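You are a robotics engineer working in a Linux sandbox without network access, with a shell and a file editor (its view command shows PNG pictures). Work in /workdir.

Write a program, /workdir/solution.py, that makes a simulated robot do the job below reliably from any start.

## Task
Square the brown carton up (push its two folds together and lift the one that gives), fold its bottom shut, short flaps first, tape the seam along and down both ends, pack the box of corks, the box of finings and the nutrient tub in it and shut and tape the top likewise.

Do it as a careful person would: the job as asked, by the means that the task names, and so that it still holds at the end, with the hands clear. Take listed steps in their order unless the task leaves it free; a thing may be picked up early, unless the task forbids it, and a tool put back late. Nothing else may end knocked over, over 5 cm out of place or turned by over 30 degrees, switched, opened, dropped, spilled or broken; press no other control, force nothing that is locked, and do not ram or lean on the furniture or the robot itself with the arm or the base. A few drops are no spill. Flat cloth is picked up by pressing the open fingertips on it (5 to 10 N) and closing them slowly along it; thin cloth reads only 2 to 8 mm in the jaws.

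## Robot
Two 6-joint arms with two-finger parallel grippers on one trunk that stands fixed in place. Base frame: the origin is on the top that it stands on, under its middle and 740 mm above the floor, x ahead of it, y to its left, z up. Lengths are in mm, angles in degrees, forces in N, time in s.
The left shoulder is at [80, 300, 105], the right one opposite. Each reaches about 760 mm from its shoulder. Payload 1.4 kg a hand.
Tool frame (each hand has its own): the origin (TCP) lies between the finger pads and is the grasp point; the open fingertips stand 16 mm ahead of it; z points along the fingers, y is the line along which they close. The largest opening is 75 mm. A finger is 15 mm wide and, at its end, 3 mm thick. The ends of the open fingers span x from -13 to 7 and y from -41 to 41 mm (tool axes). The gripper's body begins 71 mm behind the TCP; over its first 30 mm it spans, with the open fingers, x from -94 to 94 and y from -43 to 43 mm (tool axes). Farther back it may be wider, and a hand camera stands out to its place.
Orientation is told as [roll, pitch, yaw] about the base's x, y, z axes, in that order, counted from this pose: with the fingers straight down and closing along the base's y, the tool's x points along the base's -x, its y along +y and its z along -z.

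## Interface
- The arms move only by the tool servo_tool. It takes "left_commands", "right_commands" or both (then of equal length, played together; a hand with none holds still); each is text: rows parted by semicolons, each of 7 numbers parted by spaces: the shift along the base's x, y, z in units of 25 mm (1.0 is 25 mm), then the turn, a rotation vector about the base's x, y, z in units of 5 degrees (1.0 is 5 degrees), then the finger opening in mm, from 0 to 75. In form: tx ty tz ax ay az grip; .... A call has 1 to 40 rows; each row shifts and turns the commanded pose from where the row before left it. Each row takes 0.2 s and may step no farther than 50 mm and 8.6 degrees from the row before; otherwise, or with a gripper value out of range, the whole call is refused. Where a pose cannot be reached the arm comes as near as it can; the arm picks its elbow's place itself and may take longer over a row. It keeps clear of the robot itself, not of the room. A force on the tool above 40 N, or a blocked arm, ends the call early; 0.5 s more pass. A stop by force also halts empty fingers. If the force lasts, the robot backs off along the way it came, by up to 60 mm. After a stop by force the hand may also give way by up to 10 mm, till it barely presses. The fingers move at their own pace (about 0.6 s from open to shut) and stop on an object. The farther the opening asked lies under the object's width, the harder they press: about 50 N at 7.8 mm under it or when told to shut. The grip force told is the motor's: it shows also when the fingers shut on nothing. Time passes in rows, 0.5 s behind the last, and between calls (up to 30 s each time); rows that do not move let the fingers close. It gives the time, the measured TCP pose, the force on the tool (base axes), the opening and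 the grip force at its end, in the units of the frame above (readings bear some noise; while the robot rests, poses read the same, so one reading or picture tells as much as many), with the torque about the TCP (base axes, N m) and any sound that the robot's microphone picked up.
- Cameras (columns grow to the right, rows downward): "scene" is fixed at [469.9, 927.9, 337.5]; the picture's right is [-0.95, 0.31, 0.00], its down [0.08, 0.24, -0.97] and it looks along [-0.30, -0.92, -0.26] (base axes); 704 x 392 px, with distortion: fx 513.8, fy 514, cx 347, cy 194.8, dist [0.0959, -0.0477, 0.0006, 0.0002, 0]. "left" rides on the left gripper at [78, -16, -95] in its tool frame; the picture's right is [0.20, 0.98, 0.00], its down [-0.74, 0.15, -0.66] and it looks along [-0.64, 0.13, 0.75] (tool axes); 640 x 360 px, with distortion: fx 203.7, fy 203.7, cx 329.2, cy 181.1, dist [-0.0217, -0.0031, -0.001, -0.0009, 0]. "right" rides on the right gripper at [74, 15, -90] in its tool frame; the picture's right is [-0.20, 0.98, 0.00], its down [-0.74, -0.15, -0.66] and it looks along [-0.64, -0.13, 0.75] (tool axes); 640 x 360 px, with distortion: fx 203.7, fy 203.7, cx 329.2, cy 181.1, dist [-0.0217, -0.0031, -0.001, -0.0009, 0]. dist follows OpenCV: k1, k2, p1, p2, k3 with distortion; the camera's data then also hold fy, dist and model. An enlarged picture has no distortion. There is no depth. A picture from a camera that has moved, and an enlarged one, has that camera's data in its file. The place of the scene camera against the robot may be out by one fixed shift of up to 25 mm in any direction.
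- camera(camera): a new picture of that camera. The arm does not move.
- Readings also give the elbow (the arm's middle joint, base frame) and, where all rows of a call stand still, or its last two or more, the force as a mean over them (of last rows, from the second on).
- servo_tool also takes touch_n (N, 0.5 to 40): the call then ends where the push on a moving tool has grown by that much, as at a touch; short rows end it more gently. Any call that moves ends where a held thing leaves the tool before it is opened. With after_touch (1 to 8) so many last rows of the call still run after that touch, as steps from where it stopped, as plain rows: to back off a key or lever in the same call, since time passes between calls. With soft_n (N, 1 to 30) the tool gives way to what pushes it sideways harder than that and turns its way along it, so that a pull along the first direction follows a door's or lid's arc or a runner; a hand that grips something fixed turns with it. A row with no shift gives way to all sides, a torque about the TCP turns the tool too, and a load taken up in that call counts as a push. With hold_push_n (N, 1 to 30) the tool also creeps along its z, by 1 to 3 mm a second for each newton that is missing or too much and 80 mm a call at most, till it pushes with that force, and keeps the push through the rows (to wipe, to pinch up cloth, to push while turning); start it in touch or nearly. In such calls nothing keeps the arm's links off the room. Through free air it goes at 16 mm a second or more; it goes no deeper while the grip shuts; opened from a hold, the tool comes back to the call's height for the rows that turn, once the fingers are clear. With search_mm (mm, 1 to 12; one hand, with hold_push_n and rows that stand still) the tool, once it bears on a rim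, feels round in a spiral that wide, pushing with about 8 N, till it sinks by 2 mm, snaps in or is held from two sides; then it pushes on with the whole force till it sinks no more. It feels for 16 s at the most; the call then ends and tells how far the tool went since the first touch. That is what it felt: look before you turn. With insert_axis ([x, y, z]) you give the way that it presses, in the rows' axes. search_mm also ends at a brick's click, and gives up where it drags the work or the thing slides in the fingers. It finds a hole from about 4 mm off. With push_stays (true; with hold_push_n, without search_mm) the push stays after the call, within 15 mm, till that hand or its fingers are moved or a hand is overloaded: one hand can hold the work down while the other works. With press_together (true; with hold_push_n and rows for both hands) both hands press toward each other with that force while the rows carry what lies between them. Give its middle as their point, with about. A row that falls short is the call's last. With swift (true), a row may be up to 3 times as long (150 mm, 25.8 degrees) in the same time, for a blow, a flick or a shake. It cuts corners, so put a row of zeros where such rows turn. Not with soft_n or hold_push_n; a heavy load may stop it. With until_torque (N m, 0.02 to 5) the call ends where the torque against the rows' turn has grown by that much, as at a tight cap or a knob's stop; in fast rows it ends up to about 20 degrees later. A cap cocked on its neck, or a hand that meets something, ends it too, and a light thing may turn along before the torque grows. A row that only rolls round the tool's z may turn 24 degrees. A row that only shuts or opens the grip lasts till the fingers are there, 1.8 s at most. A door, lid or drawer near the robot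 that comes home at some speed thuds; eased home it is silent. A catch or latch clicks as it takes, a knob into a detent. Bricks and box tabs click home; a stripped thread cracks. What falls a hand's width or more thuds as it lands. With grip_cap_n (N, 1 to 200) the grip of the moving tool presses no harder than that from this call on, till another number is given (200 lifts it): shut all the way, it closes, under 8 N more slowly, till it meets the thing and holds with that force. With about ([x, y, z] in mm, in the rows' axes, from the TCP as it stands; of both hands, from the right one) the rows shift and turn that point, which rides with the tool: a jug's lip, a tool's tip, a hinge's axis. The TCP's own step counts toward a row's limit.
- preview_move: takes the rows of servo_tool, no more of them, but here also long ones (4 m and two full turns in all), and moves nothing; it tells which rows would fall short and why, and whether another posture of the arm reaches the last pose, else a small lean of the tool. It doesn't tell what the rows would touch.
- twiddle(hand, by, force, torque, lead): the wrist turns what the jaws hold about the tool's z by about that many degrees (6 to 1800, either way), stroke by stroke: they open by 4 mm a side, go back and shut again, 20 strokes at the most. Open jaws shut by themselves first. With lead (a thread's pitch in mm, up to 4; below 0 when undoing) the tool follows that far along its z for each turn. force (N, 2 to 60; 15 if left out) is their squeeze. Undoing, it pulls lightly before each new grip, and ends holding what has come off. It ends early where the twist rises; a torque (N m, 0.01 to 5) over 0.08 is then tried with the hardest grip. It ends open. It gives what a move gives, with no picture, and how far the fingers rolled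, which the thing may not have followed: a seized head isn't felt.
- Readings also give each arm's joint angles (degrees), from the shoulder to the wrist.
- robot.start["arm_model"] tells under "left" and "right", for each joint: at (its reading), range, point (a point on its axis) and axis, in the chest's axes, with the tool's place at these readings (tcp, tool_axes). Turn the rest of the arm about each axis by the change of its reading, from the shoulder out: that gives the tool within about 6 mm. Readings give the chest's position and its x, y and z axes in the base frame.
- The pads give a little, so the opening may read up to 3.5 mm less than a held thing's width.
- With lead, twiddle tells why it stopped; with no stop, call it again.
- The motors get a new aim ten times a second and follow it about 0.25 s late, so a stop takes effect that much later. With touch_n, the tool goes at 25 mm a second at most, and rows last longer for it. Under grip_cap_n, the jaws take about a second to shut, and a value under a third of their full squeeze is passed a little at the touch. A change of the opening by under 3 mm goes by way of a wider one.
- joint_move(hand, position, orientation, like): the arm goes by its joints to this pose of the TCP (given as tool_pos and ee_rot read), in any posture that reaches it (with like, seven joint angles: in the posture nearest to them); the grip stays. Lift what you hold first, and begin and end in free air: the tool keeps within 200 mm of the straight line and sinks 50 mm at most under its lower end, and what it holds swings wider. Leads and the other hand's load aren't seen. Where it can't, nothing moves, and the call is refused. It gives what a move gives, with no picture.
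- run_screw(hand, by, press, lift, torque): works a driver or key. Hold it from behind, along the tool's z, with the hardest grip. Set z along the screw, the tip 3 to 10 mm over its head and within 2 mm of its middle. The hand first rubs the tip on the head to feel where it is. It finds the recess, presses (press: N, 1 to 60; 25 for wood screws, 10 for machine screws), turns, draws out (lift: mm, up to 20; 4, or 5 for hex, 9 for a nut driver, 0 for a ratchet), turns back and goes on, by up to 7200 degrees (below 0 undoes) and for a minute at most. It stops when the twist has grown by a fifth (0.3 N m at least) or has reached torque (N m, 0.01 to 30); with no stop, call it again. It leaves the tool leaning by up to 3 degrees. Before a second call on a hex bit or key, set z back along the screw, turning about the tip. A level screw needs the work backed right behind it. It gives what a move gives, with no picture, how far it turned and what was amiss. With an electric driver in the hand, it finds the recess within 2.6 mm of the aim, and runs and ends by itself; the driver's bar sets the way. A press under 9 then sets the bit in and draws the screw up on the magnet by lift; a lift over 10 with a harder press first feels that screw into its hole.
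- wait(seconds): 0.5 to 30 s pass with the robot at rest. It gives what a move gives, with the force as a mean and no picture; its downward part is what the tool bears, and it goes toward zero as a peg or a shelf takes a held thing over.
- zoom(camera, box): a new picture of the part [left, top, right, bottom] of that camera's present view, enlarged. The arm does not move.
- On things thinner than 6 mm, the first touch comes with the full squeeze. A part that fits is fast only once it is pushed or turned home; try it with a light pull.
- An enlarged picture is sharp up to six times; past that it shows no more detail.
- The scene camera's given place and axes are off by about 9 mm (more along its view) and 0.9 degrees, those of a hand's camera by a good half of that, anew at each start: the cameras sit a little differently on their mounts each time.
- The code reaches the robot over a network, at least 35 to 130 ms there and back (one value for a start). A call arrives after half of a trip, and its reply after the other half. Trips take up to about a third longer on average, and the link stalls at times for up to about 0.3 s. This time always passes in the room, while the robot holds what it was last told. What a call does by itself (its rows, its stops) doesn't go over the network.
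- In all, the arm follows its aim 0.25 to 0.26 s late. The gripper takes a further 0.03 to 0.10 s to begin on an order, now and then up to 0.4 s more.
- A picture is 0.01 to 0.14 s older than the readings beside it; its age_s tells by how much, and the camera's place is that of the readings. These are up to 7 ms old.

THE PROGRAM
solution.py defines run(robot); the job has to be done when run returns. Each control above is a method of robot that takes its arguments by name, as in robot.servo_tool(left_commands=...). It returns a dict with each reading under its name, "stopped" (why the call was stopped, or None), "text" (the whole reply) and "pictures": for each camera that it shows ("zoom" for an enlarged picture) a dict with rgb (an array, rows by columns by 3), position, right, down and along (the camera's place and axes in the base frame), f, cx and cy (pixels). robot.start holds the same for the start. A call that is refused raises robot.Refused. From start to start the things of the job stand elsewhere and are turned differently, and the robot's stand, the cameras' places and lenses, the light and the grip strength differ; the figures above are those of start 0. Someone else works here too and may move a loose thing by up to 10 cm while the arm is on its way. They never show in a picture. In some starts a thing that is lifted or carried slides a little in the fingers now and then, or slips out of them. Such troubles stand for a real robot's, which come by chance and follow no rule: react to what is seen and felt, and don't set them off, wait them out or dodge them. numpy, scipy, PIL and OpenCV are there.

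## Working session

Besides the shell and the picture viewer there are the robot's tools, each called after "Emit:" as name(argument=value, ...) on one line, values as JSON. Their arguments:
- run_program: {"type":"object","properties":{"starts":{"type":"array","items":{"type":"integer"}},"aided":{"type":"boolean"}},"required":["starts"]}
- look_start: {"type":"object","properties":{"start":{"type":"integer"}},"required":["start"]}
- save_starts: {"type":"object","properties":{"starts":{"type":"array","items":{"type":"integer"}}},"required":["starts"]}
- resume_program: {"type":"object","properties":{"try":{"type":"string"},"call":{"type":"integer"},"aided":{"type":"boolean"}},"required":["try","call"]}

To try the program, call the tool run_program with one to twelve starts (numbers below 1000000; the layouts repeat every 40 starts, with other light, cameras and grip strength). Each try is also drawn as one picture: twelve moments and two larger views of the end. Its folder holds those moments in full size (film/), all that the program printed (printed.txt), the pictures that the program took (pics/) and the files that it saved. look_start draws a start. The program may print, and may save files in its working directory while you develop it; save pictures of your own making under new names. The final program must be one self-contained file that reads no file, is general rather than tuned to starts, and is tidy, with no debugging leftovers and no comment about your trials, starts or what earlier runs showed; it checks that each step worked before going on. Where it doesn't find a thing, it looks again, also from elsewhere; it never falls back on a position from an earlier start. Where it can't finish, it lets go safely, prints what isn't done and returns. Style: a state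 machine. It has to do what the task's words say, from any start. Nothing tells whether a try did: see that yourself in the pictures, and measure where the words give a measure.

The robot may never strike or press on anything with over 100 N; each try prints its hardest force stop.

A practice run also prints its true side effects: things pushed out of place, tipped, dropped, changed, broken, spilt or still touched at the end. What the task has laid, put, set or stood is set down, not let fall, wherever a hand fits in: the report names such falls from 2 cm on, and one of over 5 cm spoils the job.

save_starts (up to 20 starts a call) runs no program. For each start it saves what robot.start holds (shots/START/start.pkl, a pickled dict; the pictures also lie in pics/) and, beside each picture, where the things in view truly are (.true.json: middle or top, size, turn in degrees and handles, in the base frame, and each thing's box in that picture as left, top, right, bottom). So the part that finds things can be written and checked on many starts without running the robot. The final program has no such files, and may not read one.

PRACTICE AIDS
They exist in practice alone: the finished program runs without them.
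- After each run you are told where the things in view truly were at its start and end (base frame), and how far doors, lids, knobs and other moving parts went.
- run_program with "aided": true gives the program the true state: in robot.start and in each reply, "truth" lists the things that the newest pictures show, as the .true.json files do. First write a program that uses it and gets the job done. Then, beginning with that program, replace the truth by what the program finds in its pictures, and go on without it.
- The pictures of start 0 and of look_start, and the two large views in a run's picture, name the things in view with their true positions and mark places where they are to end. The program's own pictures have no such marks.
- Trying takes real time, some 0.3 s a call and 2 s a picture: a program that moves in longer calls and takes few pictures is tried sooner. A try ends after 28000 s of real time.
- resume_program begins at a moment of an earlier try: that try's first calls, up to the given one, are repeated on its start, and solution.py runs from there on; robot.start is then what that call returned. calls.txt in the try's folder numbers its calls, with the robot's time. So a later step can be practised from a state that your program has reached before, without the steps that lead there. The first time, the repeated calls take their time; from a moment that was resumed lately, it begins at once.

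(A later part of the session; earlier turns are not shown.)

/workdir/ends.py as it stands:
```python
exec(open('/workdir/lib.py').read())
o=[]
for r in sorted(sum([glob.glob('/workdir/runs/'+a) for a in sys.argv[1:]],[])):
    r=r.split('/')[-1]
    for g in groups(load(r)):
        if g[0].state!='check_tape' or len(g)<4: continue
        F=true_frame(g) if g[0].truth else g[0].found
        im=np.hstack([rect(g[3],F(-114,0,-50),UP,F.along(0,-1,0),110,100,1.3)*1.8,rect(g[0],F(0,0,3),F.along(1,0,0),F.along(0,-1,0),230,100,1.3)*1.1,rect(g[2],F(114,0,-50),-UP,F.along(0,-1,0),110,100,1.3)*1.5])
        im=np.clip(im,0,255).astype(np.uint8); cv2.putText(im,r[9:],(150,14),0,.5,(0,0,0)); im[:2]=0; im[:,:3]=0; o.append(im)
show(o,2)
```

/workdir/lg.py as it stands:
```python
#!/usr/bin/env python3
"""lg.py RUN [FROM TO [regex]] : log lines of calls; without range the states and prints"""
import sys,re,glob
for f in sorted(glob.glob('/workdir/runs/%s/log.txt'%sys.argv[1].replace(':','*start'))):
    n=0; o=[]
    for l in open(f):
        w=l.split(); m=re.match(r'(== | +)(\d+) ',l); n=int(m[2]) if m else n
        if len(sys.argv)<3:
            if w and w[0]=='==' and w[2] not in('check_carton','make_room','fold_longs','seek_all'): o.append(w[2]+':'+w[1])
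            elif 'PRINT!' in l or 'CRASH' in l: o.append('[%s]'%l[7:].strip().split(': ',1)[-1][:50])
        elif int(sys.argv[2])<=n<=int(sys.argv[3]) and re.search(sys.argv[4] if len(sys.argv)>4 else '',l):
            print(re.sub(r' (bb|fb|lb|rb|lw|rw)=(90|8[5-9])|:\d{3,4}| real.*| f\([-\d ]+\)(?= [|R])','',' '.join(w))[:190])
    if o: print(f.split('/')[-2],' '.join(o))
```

```bash
cd /workdir && export OMP_NUM_THREADS=1 && ./lg.py 061:1051 366 422 'tape_|find_c' | cut -c1-110 | sed 's/tape_//; s/ w21.[0-9]//' | awk 'NR%2==1 || /find/'; python3 ends.py 061 2>&1 | tail -3
```

```text
# find_carton (322 51 189) y12.6 o89 f(91 93 90 96) s0.42 2s
384 near_end R(381 57 193) e(-4 -1 -5) r(-1 0 1) w75.1 F(0 0 -19) | ft=1 C(320 48 138) y11
388 near_end L(181 20 137) e(-4 -1 1) r(0 0 -1) | ft=1 C(320 49 138) y11
390 near_end L(190 23 136) e(-10 -2 0) r(0 1 -2) | ft=1 C(320 49 138) y11
392 near_end L(214 21 144) e(4 -5 9) r(-1 -2 -1) F(6 1 0) | C(335 45 138) y15 rip
394 near_end L(219 28 148) e(11 -5 8) r(-2 -3 0) F(6 1 0) | C(341 47 138) y15
396 near_end L(220 30 174) e(12 -3 5) r(-1 -2 1) F(6 1 0) | C(341 48 138) y15
400 near_end L(218 33 186) e(-6 -2 -1) r(0 1 -1) F(1 0 0) | C(342 48 138) y15
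402 near_end L(221 30 202) e(-2 -1 -1) r(0 1 0) | C(342 48 138) y15
404 near_end L(237 32 207) e(-3 -2 -1) r(0 1 0) | C(342 48 138) y15
405 seam L(239 31 204) e(-2 -3 2) r(0 0 -1) F(0 0 -3) | C(342 48 138) y15 snap, rip
407 seam L(248 36 202) e(-7 -3 1) r(0 1 -1) F(0 0 -8) | C(342 48 138) y15
409 seam L(267 39 203) e(-1 -2 2) r(0 -1 -1) F(0 0 -4) | C(342 48 138) y15 NEAR!1
411 seam R(379 2 192) e(-1 -1 -2) r(0 1 0) w60.7 F(0 0 -14) | C(342 48 138) y15
413 seam L(300 47 202) e(-9 -3 1) r(0 2 -1) F(0 0 -8) | C(342 48 138) y15 rip NEAR!4
415 seam L(356 58 202) e(-5 -4 1) r(0 1 -1) F(0 0 -8) | C(342 48 138) y15 rip NEAR!0
417 seam L(401 70 202) e(-6 -3 1) r(0 1 -1) F(0 0 -8) | C(342 48 138) y15 rip
421 seam L(433 77 204) e(-9 -2 3) r(0 2 -1) F(0 0 -7) | C(342 48 138) y15
== 422 far_end t=901
    ~~~~^^^^^
  File "<string>", line 11, in show
ValueError: max() iterable argument is empty
```

View /workdir/pics/a.png

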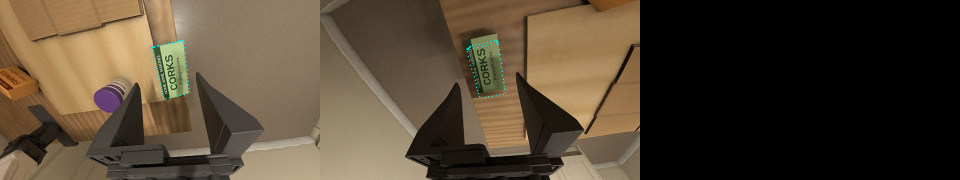

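```bash
cd /workdir && cat ends.py; ./lg.py 061:1047 300 420 'tape_|find_c|PRINT' | cut -c1-110 | sed 's/tape_//; s/ w21.[0-9]//' | grep "find\|PRINT\|far_end\|snap\|F(6\|F(2 " | head -22
```

```text
exec(open('/workdir/lib.py').read())
o=[]
for r in sorted(sum([glob.glob('/workdir/runs/'+a) for a in sys.argv[1:]],[])):
    r=r.split('/')[-1]
    for g in groups(load(r)):
        if g[0].state!='check_tape' or len(g)<4: continue
        F=true_frame(g) if g[0].truth else g[0].found
        im=np.hstack([rect(g[3],F(-114,0,-50),UP,F.along(0,-1,0),110,100,1.3)*1.8,rect(g[0],F(0,0,3),F.along(1,0,0),F.along(0,-1,0),230,100,1.3)*1.1,rect(g[2],F(114,0,-50),-UP,F.along(0,-1,0),110,100,1.3)*1.5])
        im=np.clip(im,0,255).astype(np.uint8); cv2.putText(im,r[9:],(150,14),0,.5,(0,0,0)); im[:2]=0; im[:,:3]=0; o.append(im)
show(o,2)
# find_carton (328 -10 189) y-75.2 o89 f(4 90 -1 89) s0.35 4s
# find_carton (320 51 189) y10.5 o87 f(0 94 -1 88) s0.34 6s
# find_carton (318 51 189) y12.3 o89 f(89 105 89 96) s0.48 3s
368 near_end L(209 22 141) e(14 0 3) r(0 -4 -1) F(6 1 0) | C(328 49 138) y13
369 near_end L(213 28 150) e(19 3 1) r(0 -4 0) F(6 1 0) | C(332 51 138) y13 rip
370 near_end L(214 28 166) e(20 3 4) r(0 -4 0) F(6 1 0) | C(332 51 138) y13 rip
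371 near_end L(215 28 175) e(20 3 2) r(0 -4 0) F(6 1 0) | C(333 51 138) y13
374 near_end L(212 28 180) e(18 3 2) r(0 -4 0) F(2 0 0) | C(333 51 138) y13
== 396 far_end t=878
397 far_end R(372 3 188) e(-2 1 -6) r(-1 3 -1) w60.3 F(0 0 -20) | C(334 52 138) y13
398 far_end L(452 79 193) e(0 0 -10) r(0 1 -1) | C(334 52 138) y13
399 far_end L(453 81 186) e(1 1 -23) r(0 5 -1) | C(334 52 138) y13
400 far_end L(465 81 206) e(13 2 -13) r(0 0 1) | C(334 52 138) y13 rip
401 far_end L(444 81 231) e(1 2 14) r(0 -4 0) | C(334 52 138) y13
PRINT! far_end: the roller of the tape gun does not follow the carton
# find_carton (336 54 189) y13.6 o89 f(78 93 105 89) s0.35 6s
```

```bash
cd /workdir && export OMP_NUM_THREADS=1 && python3 ends.py '061_start10[457][014569]' '061_start1047' 2>&1 | tail -3; ./lg.py 061:1047 374 396 'tape_|fit_' | cut -c1-110 | sed 's/tape_//; s/ w21.[0-9]//; s/C(.*y13//' | awk 'NR<8 || NR>16'
```

```text
374 near_end L(212 28 180) e(18 3 2) r(0 -4 0) F(2 0 0) | 
375 near_end L(213 31 186) e(5 2 -2) r(1 -1 -1) F(1 0 0) | 
376 near_end L(215 30 203) e(5 2 -1) r(0 -2 -1) | 
377 near_end L(222 32 206) e(4 3 -1) r(1 -1 -1) | 
378 near_end L(230 30 209) e(4 1 1) r(0 -1 -1) | 
== 378 seam t=841
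379 seam L(236 30 206) e(8 -1 5) r(0 -3 -1) F(0 0 -3) |  rip
389 seam L(350 58 204) e(-9 -1 3) r(0 1 -1) F(0 0 -8) |  rip NEAR!-2
390 seam L(378 63 203) e(-4 -2 2) r(0 0 -1) F(0 0 -8) |  rip, rip
391 seam L(395 68 203) e(-9 -3 2) r(0 2 -1) F(0 0 -8) |  rip
392 seam L(419 75 203) e(-12 -1 2) r(0 3 -2) F(0 0 -8) |  rip
# fit_held_gun 182 28 -9 s0.84 0s
395 seam L(428 76 205) e(-12 -1 4) r(0 3 -1) F(0 0 -7) | 
396 seam L(435 76 207) e(-2 1 3) r(0 0 -1) | 
== 396 far_end t=878
```

View /workdir/pics/a.png

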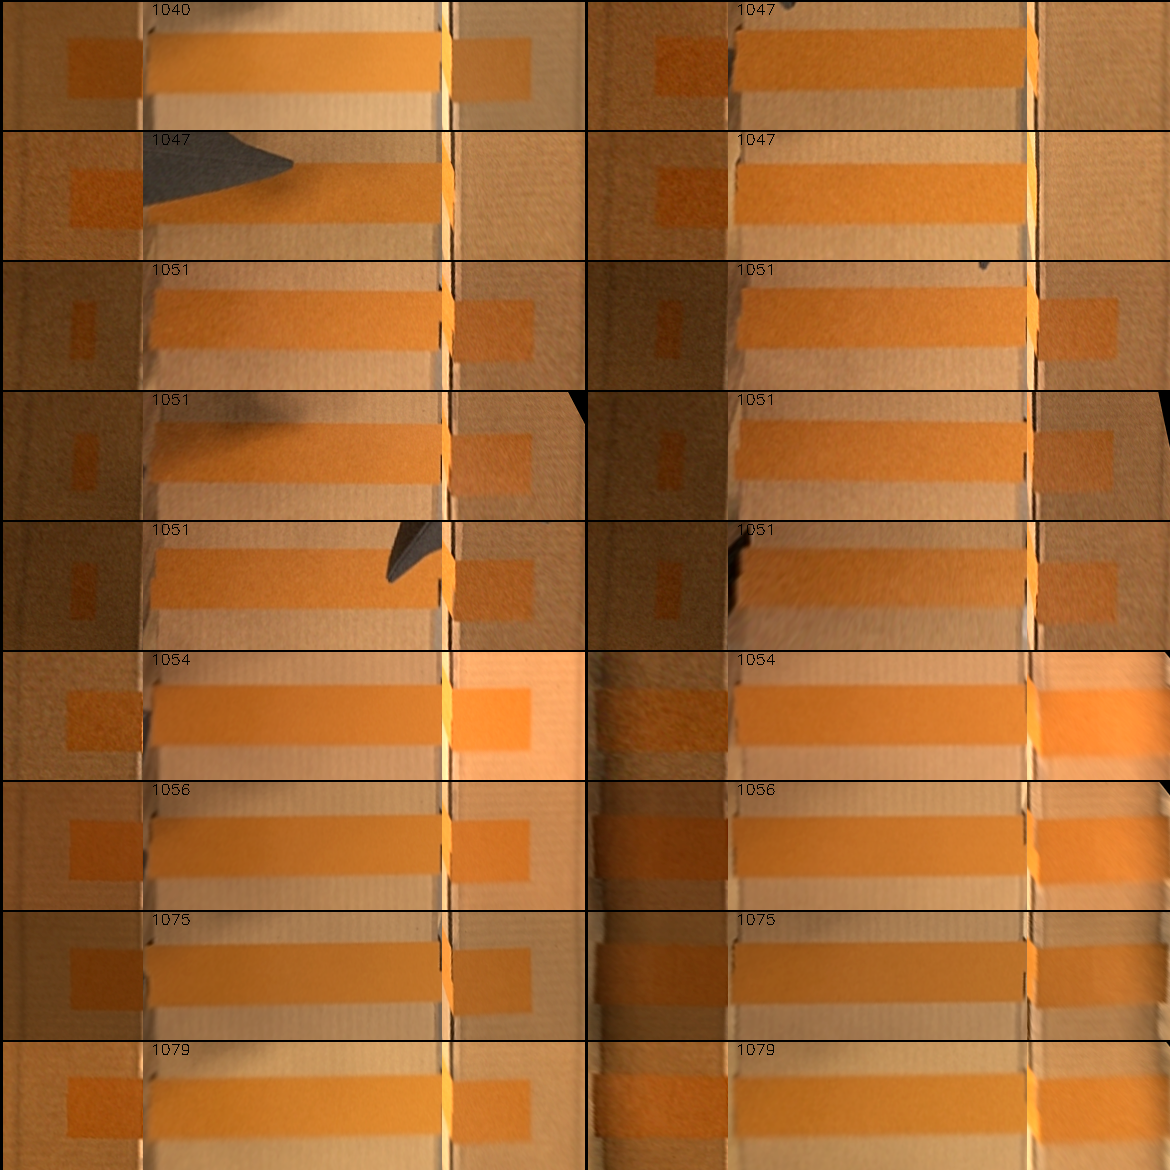

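```bash
cd /workdir; ls; wc -l p/*
```

```text
__pycache__
build.py
cal.json
cal1.py
cal2.py
cal3.py
dev
dry.py
ed.py
ends.py
ev1.py
ev2.py
info.pkl
kin.py
last.sh
lg.py
lib.py
m11.pkl
m2.pkl
m3.pkl
mk.sh
mont.py
ortho.py
p
pics
runs
shots
solution.py
src
start0
t.py
t2.py
tips.py
tr.py
x11.pkl
x2.pkl
x3.pkl
  134 p/1_geometry.py
  407 p/2_arms.py
  205 p/3_cameras.py
  372 p/4_sight.py
  860 p/5_job.py
 1978 total
```

```bash
cd /workdir; cat p/1_geometry.py p/2_arms.py
```

```text
"""Erects a flat carton, tapes its bottom, packs three things into it and tapes its top.

Lengths are in mm, angles in degrees and forces in N, all in the robot's base frame.
"""
import contextlib
import itertools
from collections import namedtuple
from functools import cached_property, lru_cache, partial

import cv2
import numpy as np
from scipy.spatial.transform import Rotation

# --------------------------------------------------------------------------------------------
# Geometry
# --------------------------------------------------------------------------------------------

norm = np.linalg.norm


class Trouble(Exception):
    """A step did not go as planned."""


def vec(*values):
    return np.array(values, float)


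def unit(v):
    return v / norm(v, axis=-1, keepdims=True)


def cos(angle):
    return np.cos(np.radians(angle))


def sin(angle):
    return np.sin(np.radians(angle))


def wrap(angle, period=360):
    return (angle + period / 2) % period - period / 2


def bearing(v):
    return np.degrees(np.arctan2(v[1], v[0]))


def rot(turn):
    """Matrix of a rotation vector."""
    return Rotation.from_rotvec(np.radians(turn)).as_matrix()


def turn_of(R):
    """Rotation vector of a matrix."""
    return np.degrees(Rotation.from_matrix(R).as_rotvec())


def rot_x(a):
    return vec((1, 0, 0), (0, cos(a), -sin(a)), (0, sin(a), cos(a)))


def rot_y(a):
    return vec((cos(a), 0, sin(a)), (0, 1, 0), (-sin(a), 0, cos(a)))


def rot_z(a):
    return vec((cos(a), -sin(a), 0), (sin(a), cos(a), 0), (0, 0, 1))


ZERO = vec(0, 0, 0)
UP = vec(0, 0, 1)
TOOL_AHEAD = rot_y(90)
FINGERTIP = vec(0, 0, 15)

# A goal for a hand: TCP, tool axes, finger opening and the force that the hand is to exert.
# A place, axes or opening of None stay as they are.
Goal = namedtuple('Goal', 'p R grip force', defaults=(None, None, None, ZERO))


def tool(heading, pitch, roll=0):
    """Tool axes with the fingers along a heading, pitched down and rolled about themselves."""
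    return rot_z(heading) @ rot_y(pitch) @ rot_x(roll) @ TOOL_AHEAD


def tip(p, R, grip=None, force=ZERO):
    """The goal that puts the fingertips at p."""
    return Goal(p - R @ FINGERTIP, R, grip, force)


class Frame:
    """A level frame. Calling it turns its coordinates into those of the base."""

    def __init__(self, origin, yaw):
        self.origin, self.yaw, self.R = vec(*origin), yaw, rot_z(yaw)

    def __call__(self, x, y, z):
        return self.origin + self.R @ vec(x, y, z)

    def along(self, x, y, z):
        return self.R @ vec(x, y, z)

    def local(self, points):
        return (points - self.origin) @ self.R

    def toward(self, other, share):
        return Frame(self.origin + (other.origin - self.origin) * share,
                     self.yaw + wrap(other.yaw - self.yaw) * share)

    def near(self, other, distance, angle):
        return (norm((other.origin - self.origin)[:2]) < distance
                and abs(wrap(other.yaw - self.yaw)) < angle)


class Box(namedtuple('Box', 'centre size R')):
    """A cuboid, for the shape of a thing or for room that the arms keep out of."""

    def distance(self, points):
        d = np.abs((points - self.centre) @ self.R) - self.size / 2
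        return norm(np.maximum(d, 0), axis=-1) + np.minimum(d.max(-1), 0)

    def points(self, count=2):
        grid = vec(*itertools.product(np.linspace(-.5, .5, count), repeat=3))
        return self.centre + grid * self.size @ self.R.T

    def placed(self, origin, R):
        return Box(origin + R @ self.centre, self.size, R @ self.R)

    def hides(self, points, eye):
        start, ray = (points - self.centre) @ self.R, (eye - points) @ self.R + 1e-9
        half = (self.size / 2 - .2) * np.sign(ray)
        return np.maximum(((-half - start) / ray).max(-1), 0) < np.minimum(((half - start) / ray).min(-1), 1)


# --------------------------------------------------------------------------------------------
# The arms
# --------------------------------------------------------------------------------------------

JOINT_MIN = vec(-148, -88, -75, -88, -88, -118)
JOINT_MAX = vec(148, 118, 85, 88, 88, 118)
STIFFNESS = vec(80, 80, 80, 10, 10, 10)        # N m per radian
FLEX = vec(0, .04, .07, .15, .2, 0)            # unread give, degrees per N m
PLAY = vec(0, .04, .03, .05, .18, 0)           # unread backlash, degrees
FRICTION = vec(.4, .22, .28, .65, 1.1, 1.1)    # lag behind the command, degrees
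LOAD_FRICTION = vec(.11, .11, .11, .3, .3, .3)  # further lag, degrees per N m
SAG = vec(0, 0, .22, 0, 0, 0)
LEVER = vec(7, 7, 6, 5.8, 5.8, 5.8)            # rough travel of the hand, mm per degree
CAMERA_MOUNT = {'left': (vec(78, -16, -95.5), rot([-34.38, -28.08, 74.67])),
                'right': (vec(78, 16, -95), rot([-29.48, -36.15, 96.78]))}
PAD = vec(0, 0, 12)

# The errors of one arm's model, as they lie in one vector.
OFFSETS, CAMERA_SHIFT, CAMERA_TURN = slice(0, 6), slice(6, 9), slice(9, 12)
BASE_SHIFT, MORE_FLEX, MORE_PLAY, ERRORS = slice(12, 15), slice(15, 21), slice(21, 27), 27

BOARD_TOP = 12
FURNITURE = [Box(vec(0, 0, BOARD_TOP - 500), vec(4000, 4000, 1000), np.eye(3)),
             Box(vec(-650, 0, 0), vec(1000, 4000, 4000), np.eye(3)),
             Box(vec(0, 0, 20), vec(96, 96, 40), np.eye(3)),
             Box(vec(0, 0, 50), vec(70, 70, 100), np.eye(3)),
             Box(vec(-15, 0, 400), vec(70, 44, 1000), np.eye(3))]


class Arm:
    """Kinematics of one soft arm, and what it has been told so far."""

    def __init__(self, name, reading):
        self.name = name
        self.side = 1 if name == 'left' else -1
        self.shoulder = vec(60, 300 * self.side, 105)
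        self.rest = Goal(vec(300, 320 * self.side, 220), tool(0, 55), 75)
        self.errors = np.zeros(ERRORS)
        self.grip = 75
        self.only_looks = False     # such an arm makes way for the other one
        self.let_go()
        self.read(reading)
        self.restart()
        self.last_route = [self.q]

    def let_go(self):
        self.contact = PAD          # where the hand's force acts, in the tool frame
        self.mass, self.mass_centre = 0, ZERO
        self.held = []              # balls that cover what the hand carries

    def read(self, reading):
        q = reading[self.name + '_joint angles']
        self.measured = vec(-self.side * q[0], q[1], q[3] - 90, q[4],
                            self.side * (q[5] - 90), -self.side * q[6])
        self.width = reading[self.name + '_gripper_width']

    def restart(self):
        """Takes the place where the arm rests for the place where it is meant to be."""
        self.q = self.measured
        self.p, self.R = self.pose()
        self.aim = self.chain(self.q)[:2]
        self.force = ZERO
        self.drift = np.zeros(6)    # the way that each joint has moved last
        self.trim = np.zeros(6)

    def chain(self, q):
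        """TCP, tool axes, and a point and an axis of each joint, by the nominal model."""
        p, R, points, axes = self.shoulder, np.eye(3), [], []
        links = ((0, 0, 0), (20, 0, 0), (0, 0, 264), (245, 0, 60), (74, 0, 0), (0, 0, 0))
        for angle, link, axis in zip(q, links, (2, 1, 1, 1, 2, 0)):
            p = p + R @ link
            R = R @ (rot_x, rot_y, rot_z)[axis](angle)
            points.append(p)
            axes.append(R[:, axis])
        return p + R @ (166.3, 0, -44), R @ TOOL_AHEAD, np.array(points), np.array(axes)

    def inverse(self, p, R):
        wrist = p - R @ (44, 0, 166.3) - self.shoulder
        swing = bearing(wrist)
        M = rot_z(-swing) @ R
        pitch = np.arctan2(-M[2, 2], M[0, 2])
        out = np.hypot(wrist[0], wrist[1]) - 20 - 74 * np.cos(pitch)
        up = wrist[2] + 74 * np.sin(pitch)
        upper, fore = 264, np.hypot(245, 60)
        bend = np.arccos(np.clip((out**2 + up**2 - upper**2 - fore**2) / (2 * upper * fore), -1, 1))
        lift = np.arctan2(out, up) - np.arctan2(fore * np.sin(bend), upper + fore * np.cos(bend))
        elbow = bend - np.arctan2(245, 60)
        return np.r_[swing, np.degrees([lift, elbow, pitch - lift - elbow,
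                                        np.arcsin(np.clip(M[1, 2], -1, 1)),
                                        np.arctan2(M[1, 0], M[1, 1])])]

    def weight_torque(self, q):
        """Torque on each joint that bears the arm's own weight, N m."""
        _, R, P, axes = self.chain(q)
        centres = vec((P[1] + P[2]) / 2, (P[2] + P[3]) / 2, .25 * P[3] + .75 * P[4] + 45 * axes[4],
                      P[4] + 5 * R[:, 2], P[4] + 75 * R[:, 2])
        beyond = np.arange(1, 6) >= np.arange(6)[:, None]
        moment = np.einsum('jm,jmk->jk', beyond * vec(1.47, .98, .47, .4, .75), centres - P[:, None])
        return .00981 * (moment[:, 0] * axes[:, 1] - moment[:, 1] * axes[:, 0])

    def unread(self, q, errors):
        """How far the joints truly stand from their readings."""
        torque = self.weight_torque(q)
        return (errors[OFFSETS] + (FLEX + errors[MORE_FLEX]) * torque
                + (PLAY + errors[MORE_PLAY]) * np.tanh(torque / .1))

    def pose(self, q=None, errors=None):
        """True TCP and tool axes at some joint readings, by default the present ones."""
        q = self.measured if q is None else q
        errors = self.errors if errors is None else errors
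        p, R = self.chain(q + self.unread(q, errors))[:2]
        return p + errors[BASE_SHIFT], R

    def where(self, point=FINGERTIP):
        p, R = self.pose()
        return p + R @ point

    def mount(self, errors=None):
        errors = self.errors if errors is None else errors
        p, R = CAMERA_MOUNT[self.name]
        return p + errors[CAMERA_SHIFT], rot(errors[CAMERA_TURN]) @ R

    def camera_pose(self, q=None, errors=None):
        (p, R), (place, axes) = self.pose(q, errors), self.mount(errors)
        return p + R @ place, R @ axes

    def joints_for(self, p, R):
        """Joint readings for a true pose, and their least distance from a limit."""
        q = self.inverse(p - self.errors[BASE_SHIFT], R)
        q = q - self.unread(q, self.errors)
        return q, min((q - JOINT_MIN).min(), (JOINT_MAX - q).min())

    def leaning(self, place, R, point=ZERO, grip=None, force=ZERO):
        """The goal with a point of the tool at a place, leant outward as far as reach demands."""
        axis = unit(np.cross(place - self.shoulder, UP))
        for angle in range(0, 60, 2):
            leant = rot(angle * axis) @ R
            if self.joints_for(place - leant @ point, leant)[1] > 6:
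                break
        return Goal(place - leant @ point, leant, grip, force)

    def above(self, goal, height):
        return self.leaning(goal.p + height * UP, goal.R, grip=goal.grip)

    def aim_for(self, q, force):
        """The pose to command so that the soft joints get to q and exert a force there."""
        self.drift = np.clip(self.drift + (q - self.q) / .25, -1, 1)
        self.q = q
        p, R, points, axes = self.chain(q)

        def torque_of(point, push):
            return (np.cross(p + R @ point - points, push) * axes).sum(1) / 1000

        # The robot takes itself for blocked where its command lies too far beyond the hand.
        pushing = torque_of(self.contact, force)
        give = norm(self.chain(q + np.degrees(pushing / STIFFNESS))[0] - p)
        pushing *= 29 / max(29, give - 5 * norm(force))
        torque = pushing + torque_of(self.mass_centre, 9.81 * self.mass * UP)
        lag = FRICTION + LOAD_FRICTION * np.abs(self.weight_torque(q) - torque)
        q = q + np.degrees(torque / STIFFNESS) + FLEX * torque + self.drift * lag - SAG + self.trim
        return self.chain(np.clip(q, JOINT_MIN + .5, JOINT_MAX - .5))[:2]

    def balls(self, Q, grip=None):
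        """Centres (postures x balls x 3) and radii of balls that cover the arm and its load."""
        Q = np.atleast_2d(Q) + self.errors[OFFSETS]
        centres, radii = [], []

        def turn(joint, axis):
            return rot(np.outer(Q[:, joint], np.eye(3)[axis]))

        def cover(balls):
            balls = vec(*balls)
            centres.append(p[:, None] + np.einsum('nij,kj->nki', R, balls[:, :3]))
            radii.append(balls[:, 3])

        R = turn(0, 2)
        p, R = self.shoulder + self.errors[BASE_SHIFT] + R @ (20, 0, 0), R @ turn(1, 1)
        cover([(0, 0, z, 38) for z in (110, 160, 210, 264)])
        p, R = p + R @ (0, 0, 264), R @ turn(2, 1)
        cover([(x, 0, 60, 36) for x in (45, 95, 145, 195, 245)])
        p, R = p + R @ (245, 0, 60), R @ turn(3, 1)
        cover([(74, 0, 60, 42), (35, 0, 35, 35)])
        p, R = p + R @ (74, 0, 0), R @ turn(4, 2) @ turn(5, 0)
        cover([(x, 0, 0, 34) for x in (-10, 30, 65)])
        p, R = p + R @ (166.3, 0, -44), R @ TOOL_AHEAD
        grip = self.grip if grip is None else grip
        jaw, slide, stalk = grip / 2, 25 + .375 * grip, -16 * self.side
        finger = ((0, jaw, 10, 6), (-4, jaw + 2, -3, 7), (-16, jaw + 2, -6, 7), (-4, jaw + 5, -17, 10),
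                  (-26, jaw + 5, -18, 10), (-10, jaw + 10, -35, 17), (-40, jaw + 10, -35, 17),
                  (-75, jaw + 12, -50, 18), (-10, slide, -62, 20), (-45, slide, -62, 20),
                  (-76, slide, -62, 20))
        cover([(x, side * y, z, r) for side in (1, -1) for x, y, z, r in finger]
              + [(-10, 0, -65, 20), (-76, 0, -65, 20), (88, stalk, -105, 19),
                 (55, stalk, -108, 10), (25, stalk, -108, 10)] + self.held)
        return np.concatenate(centres, 1), np.concatenate(radii)

    def own_distance(self, centres):
        """How far the balls of the hand are from the arm's own mounting and upper arm."""
        hand, upper_arm = centres[:, 11:], centres[:, None, :4]
        mounting = Box(self.shoulder + self.errors[BASE_SHIFT] + (5, 0, -45), vec(110, 90, 170), np.eye(3))
        return np.minimum(mounting.distance(hand), norm(hand[:, :, None] - upper_arm, axis=-1).min(-1) - 38)

    def can_reach(self, goal):
        q, margin = self.joints_for(goal.p, goal.R)
        centres, radii = self.balls(q)
        return margin > 4 and (self.own_distance(centres) - radii[11:]).min() > 5

    def distance(self, points):
        centres, radii = self.balls(self.q)
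        return (norm(points[..., None, :] - centres[0], axis=-1) - radii).min(-1)


class Body:
    """Moves both arms: along given ways, with forces, or round what is in the room."""

    def __init__(self, robot):
        self.robot = robot
        self.left, self.right = self.arms = Arm('left', robot.start), Arm('right', robot.start)
        self.obstacles = {}
        self.last_sound = ''

    def other(self, arm):
        return self.right if arm is self.left else self.left

    def call(self, control, **arguments):
        try:
            reply = getattr(self.robot, control)(**arguments)
        except self.robot.Refused as refusal:
            raise Trouble(f'{control} was refused: {refusal}') from refusal
        if 'left_tool_pos' in reply:
            for arm in self.arms:
                arm.read(reply)
        for line in reply['text'].splitlines():
            if line.startswith('heard'):
                self.last_sound = line.split()[-1]
        return reply

    def wait(self, seconds):
        self.call('wait', seconds=seconds)

    def play(self, paths, hold=0, **options):
        """Runs the arms through lists of (joints, opening, force), one row for each."""
        count = max(len(path) for path in paths.values()) + hold
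        rows = {arm: [] for arm in paths}
        for i in range(count):
            steps = {}
            for arm, path in paths.items():
                q, grip, force = path[min(i, len(path) - 1)]
                (p0, R0), (p, R) = arm.aim, arm.aim_for(q, force)
                steps[arm] = (p - p0) / 25, turn_of(R @ R0.T) / 5, grip
                arm.aim, arm.only_looks = (p, R), False
            parts = 1 + int(max(max(norm(s) / 1.95, norm(t) / 1.7) for s, t, _ in steps.values()))
            for arm, (shift, turn, grip) in steps.items():
                row = ' '.join(f'{v:.5f}' for v in (*shift / parts, *turn / parts, grip))
                rows[arm] += [row] * parts
        for i in range(0, max(map(len, rows.values())), 40):
            commands = {arm.name + '_commands': ';'.join(rows[arm][i:i + 40]) for arm in paths}
            reply = self.call('servo_tool', **commands, **options)
            if reply['stopped'] or 'out of reach' in reply['text']:
                self.take_stock(paths)
                raise Trouble(f"a move ended early ({reply['stopped'] or 'out of reach'})")

    def take_stock(self, stopped):
        """A stop resets the commands of both hands; one that had no part in it presses on."""
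        for arm in self.arms:
            task = Goal(arm.p, arm.R, arm.grip, arm.force)
            arm.restart()
            angles = Rotation.from_matrix(arm.aim[1] @ rot_y(180)).as_euler('xyz', degrees=True)
            self.call('joint_move', hand=arm.name, position=arm.aim[0].tolist(), orientation=angles.tolist())
            if arm not in stopped and task.force.any():
                self.go_one(arm, task)

    def settle(self, arm):
        """Nudges the joints against their friction till the hand is where it is meant to be."""
        for _ in range(4):
            if norm(arm.pose()[0] - arm.p) < 2.5:
                break
            miss = np.clip(arm.q - arm.measured, -1, 1)
            arm.trim = arm.trim + miss * (miss * arm.drift > .8 * abs(miss))
            arm.drift = np.clip(arm.drift + miss / .1, -1, 1)
            self.play({arm: [(arm.q, arm.grip, arm.force)]})

    def go(self, left=None, right=None, step=25, turn_step=6, **options):
        """Takes each hand straight through its goal or list of goals, both in time together."""
        ways = {arm: way if isinstance(way, list) else [way]
                for arm, way in zip(self.arms, (left, right)) if way is not None}
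        paths = {arm: [] for arm in ways}
        last = {arm: Goal(arm.p, arm.R, arm.grip, arm.force) for arm in ways}
        for k in range(max(map(len, ways.values()))):
            legs, count = {}, 1
            for arm, way in ways.items():
                a = last[arm]
                b = last[arm] = Goal(*(old if new is None else new
                                       for old, new in zip(a, way[min(k, len(way) - 1)])))
                legs[arm] = a, b, turn_of(b.R @ a.R.T)
                count = max(count, norm(b.p - a.p) / step, norm(legs[arm][2]) / turn_step,
                            norm(b.force - a.force) / 3)
            for arm, (a, b, turn) in legs.items():
                for t in np.linspace(0, 1, int(count + 1.999))[1:]:
                    q, margin = arm.joints_for(a.p + (b.p - a.p) * t, rot(turn * t) @ a.R)
                    if margin < -10:
                        raise Trouble(f'the {arm.name} hand cannot reach {b.p.round()}')
                    paths[arm].append((q, b.grip, a.force + (b.force - a.force) * t))
        for arm, goal in last.items():
            arm.p, arm.R, arm.grip, arm.force = goal
        self.play(paths, **options)

    def go_both(self, pairs, **options):
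        self.go([left for left, _ in pairs], [right for _, right in pairs], **options)

    def go_one(self, arm, way, **options):
        self.go(**{arm.name: way}, **options)

    def clearance(self, arm, Q, grip=None, ignore=(), table=True):
        """For each posture, the least gap between the arm and anything else."""
        X, radii = arm.balls(Q, grip)
        boxes = FURNITURE[0 if table else 1:] + [
            box for name, box in self.obstacles.items() if name not in ignore]
        gap = np.min([box.distance(X) for box in boxes] + [self.other(arm).distance(X) - 15], 0)
        gap[:, 11:] = np.minimum(gap[:, 11:], arm.own_distance(X) + 5)
        return (gap - radii).min(1)

    def route(self, arm, end, berth):
        """Postures between which the joints can run straight without meeting anything."""
        start = arm.q
        at_start, at_end = self.clearance(arm, [start, end]) - 3

        def span(a, b):
            return norm((a - b) * LEVER, axis=-1)

        def free(a, b):
            Q = np.linspace(a, b, int(span(a, b) / 18) + 2)
            needed = np.minimum(at_start + .1 * span(Q, start), at_end + .1 * span(Q, end))
            return (self.clearance(arm, Q) > np.minimum(berth, needed)).all()

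        if free(start, end):
            return [start, end]
        chance = np.random.default_rng(0)
        stops = (start + (end - start) * chance.uniform(0, 1, (400, 1)).round(1)
                 + chance.normal(0, 1, (400, 6)) * chance.uniform(3, 35, (400, 1)))
        stops = np.clip(stops, (-100, -50, -65, -80, -75, -110), (100, 99, 77, 80, 75, 110))
        stops = stops[self.clearance(arm, stops) > berth]
        stops = stops[np.argsort(span(stops, start) + span(stops, end))]
        firsts, lasts = [], []
        for stop in (*stops[:40], *arm.last_route, *stops[40:150]):
            is_first, is_last = free(start, stop), free(stop, end)
            if is_first and is_last:
                return [start, stop, end]
            firsts += [stop] * int(is_first)
            lasts += [stop] * int(is_last)
            for a, b in ([(stop, b) for b in lasts[:6] if is_first]
                         + [(a, stop) for a in firsts[:6] if is_last]):
                if free(a, b):
                    return [start, a, b, end]
        return None

    def move(self, arm, goal):
        """Takes a hand through free air to a goal, round whatever is in its way."""
        end, margin = arm.joints_for(goal.p, goal.R)
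        if margin < -5:
            raise Trouble(f'the {arm.name} hand cannot reach {goal.p.round()}')
        grip = arm.grip if goal.grip is None else goal.grip
        arm.grip = min(arm.grip, grip)
        other, (centres, radii) = self.other(arm), arm.balls(end)
        crowded = other.only_looks and (other.distance(centres) - radii).min() < 35
        stops = None if crowded else self.route(arm, end, 22)
        if not stops and other.only_looks:
            arm.only_looks = False
            self.move(other, other.rest)
            stops = self.route(arm, end, 22)
        stops, path = stops or self.route(arm, end, 8), []
        if not stops:
            raise Trouble(f'there is no free way for the {arm.name} arm')
        for a, b in zip(stops, stops[1:]):
            path += [(q, arm.grip, ZERO) for q in np.linspace(a, b, int(norm((b - a) * LEVER) / 45) + 2)[:-1]]
        path += [(end + (path[-1][0] - end) * share, grip, ZERO) for share in (.45, .15, .04, 0)]
        arm.p, arm.R, arm.grip, arm.force = goal.p, goal.R, grip, ZERO
        arm.trim, arm.last_route = np.zeros(6), stops
        self.play({arm: path[1:]})

    def pictures(self, *arms):
        self.wait(.5)
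        return [View(self.call('camera', camera=arm.name)['pictures'][arm.name], arm, self.other(arm))
                for arm in arms]

    def face(self, arm, eye, target):
        """Brings a hand's camera to or near a place, with a target in the free part of its view."""
        place, axes = arm.mount()
        for spread in (20, 50, 100):
            options = []
            for shift, aside, roll in itertools.product(
                    np.random.default_rng(0).normal(0, spread, (12, 3)), (0, -15, 15, -35, 35), range(0, 360, 15)):
                sight = unit(target - eye - shift)
                R = (tool(bearing(sight), -np.degrees(np.arcsin(sight[2])), roll)
                     @ rot_y(aside) @ rot_x(-12) @ axes.T)
                goal = Goal(eye + shift - R @ place, R, 75)
                q, margin = arm.joints_for(goal.p, R)
                if margin > 5 and abs(q[4]) < 75:
                    options.append((norm(shift) + abs(aside) + .06 * norm((q - arm.q) * LEVER), q, goal))
            for _, q, goal in sorted(options, key=lambda option: option[0]):
                if self.clearance(arm, q, 75)[0] > 25:
                    self.move(arm, goal)
                    arm.only_looks = True
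                    return
        raise Trouble(f'the {arm.name} camera cannot be brought to {eye.round()}')
```

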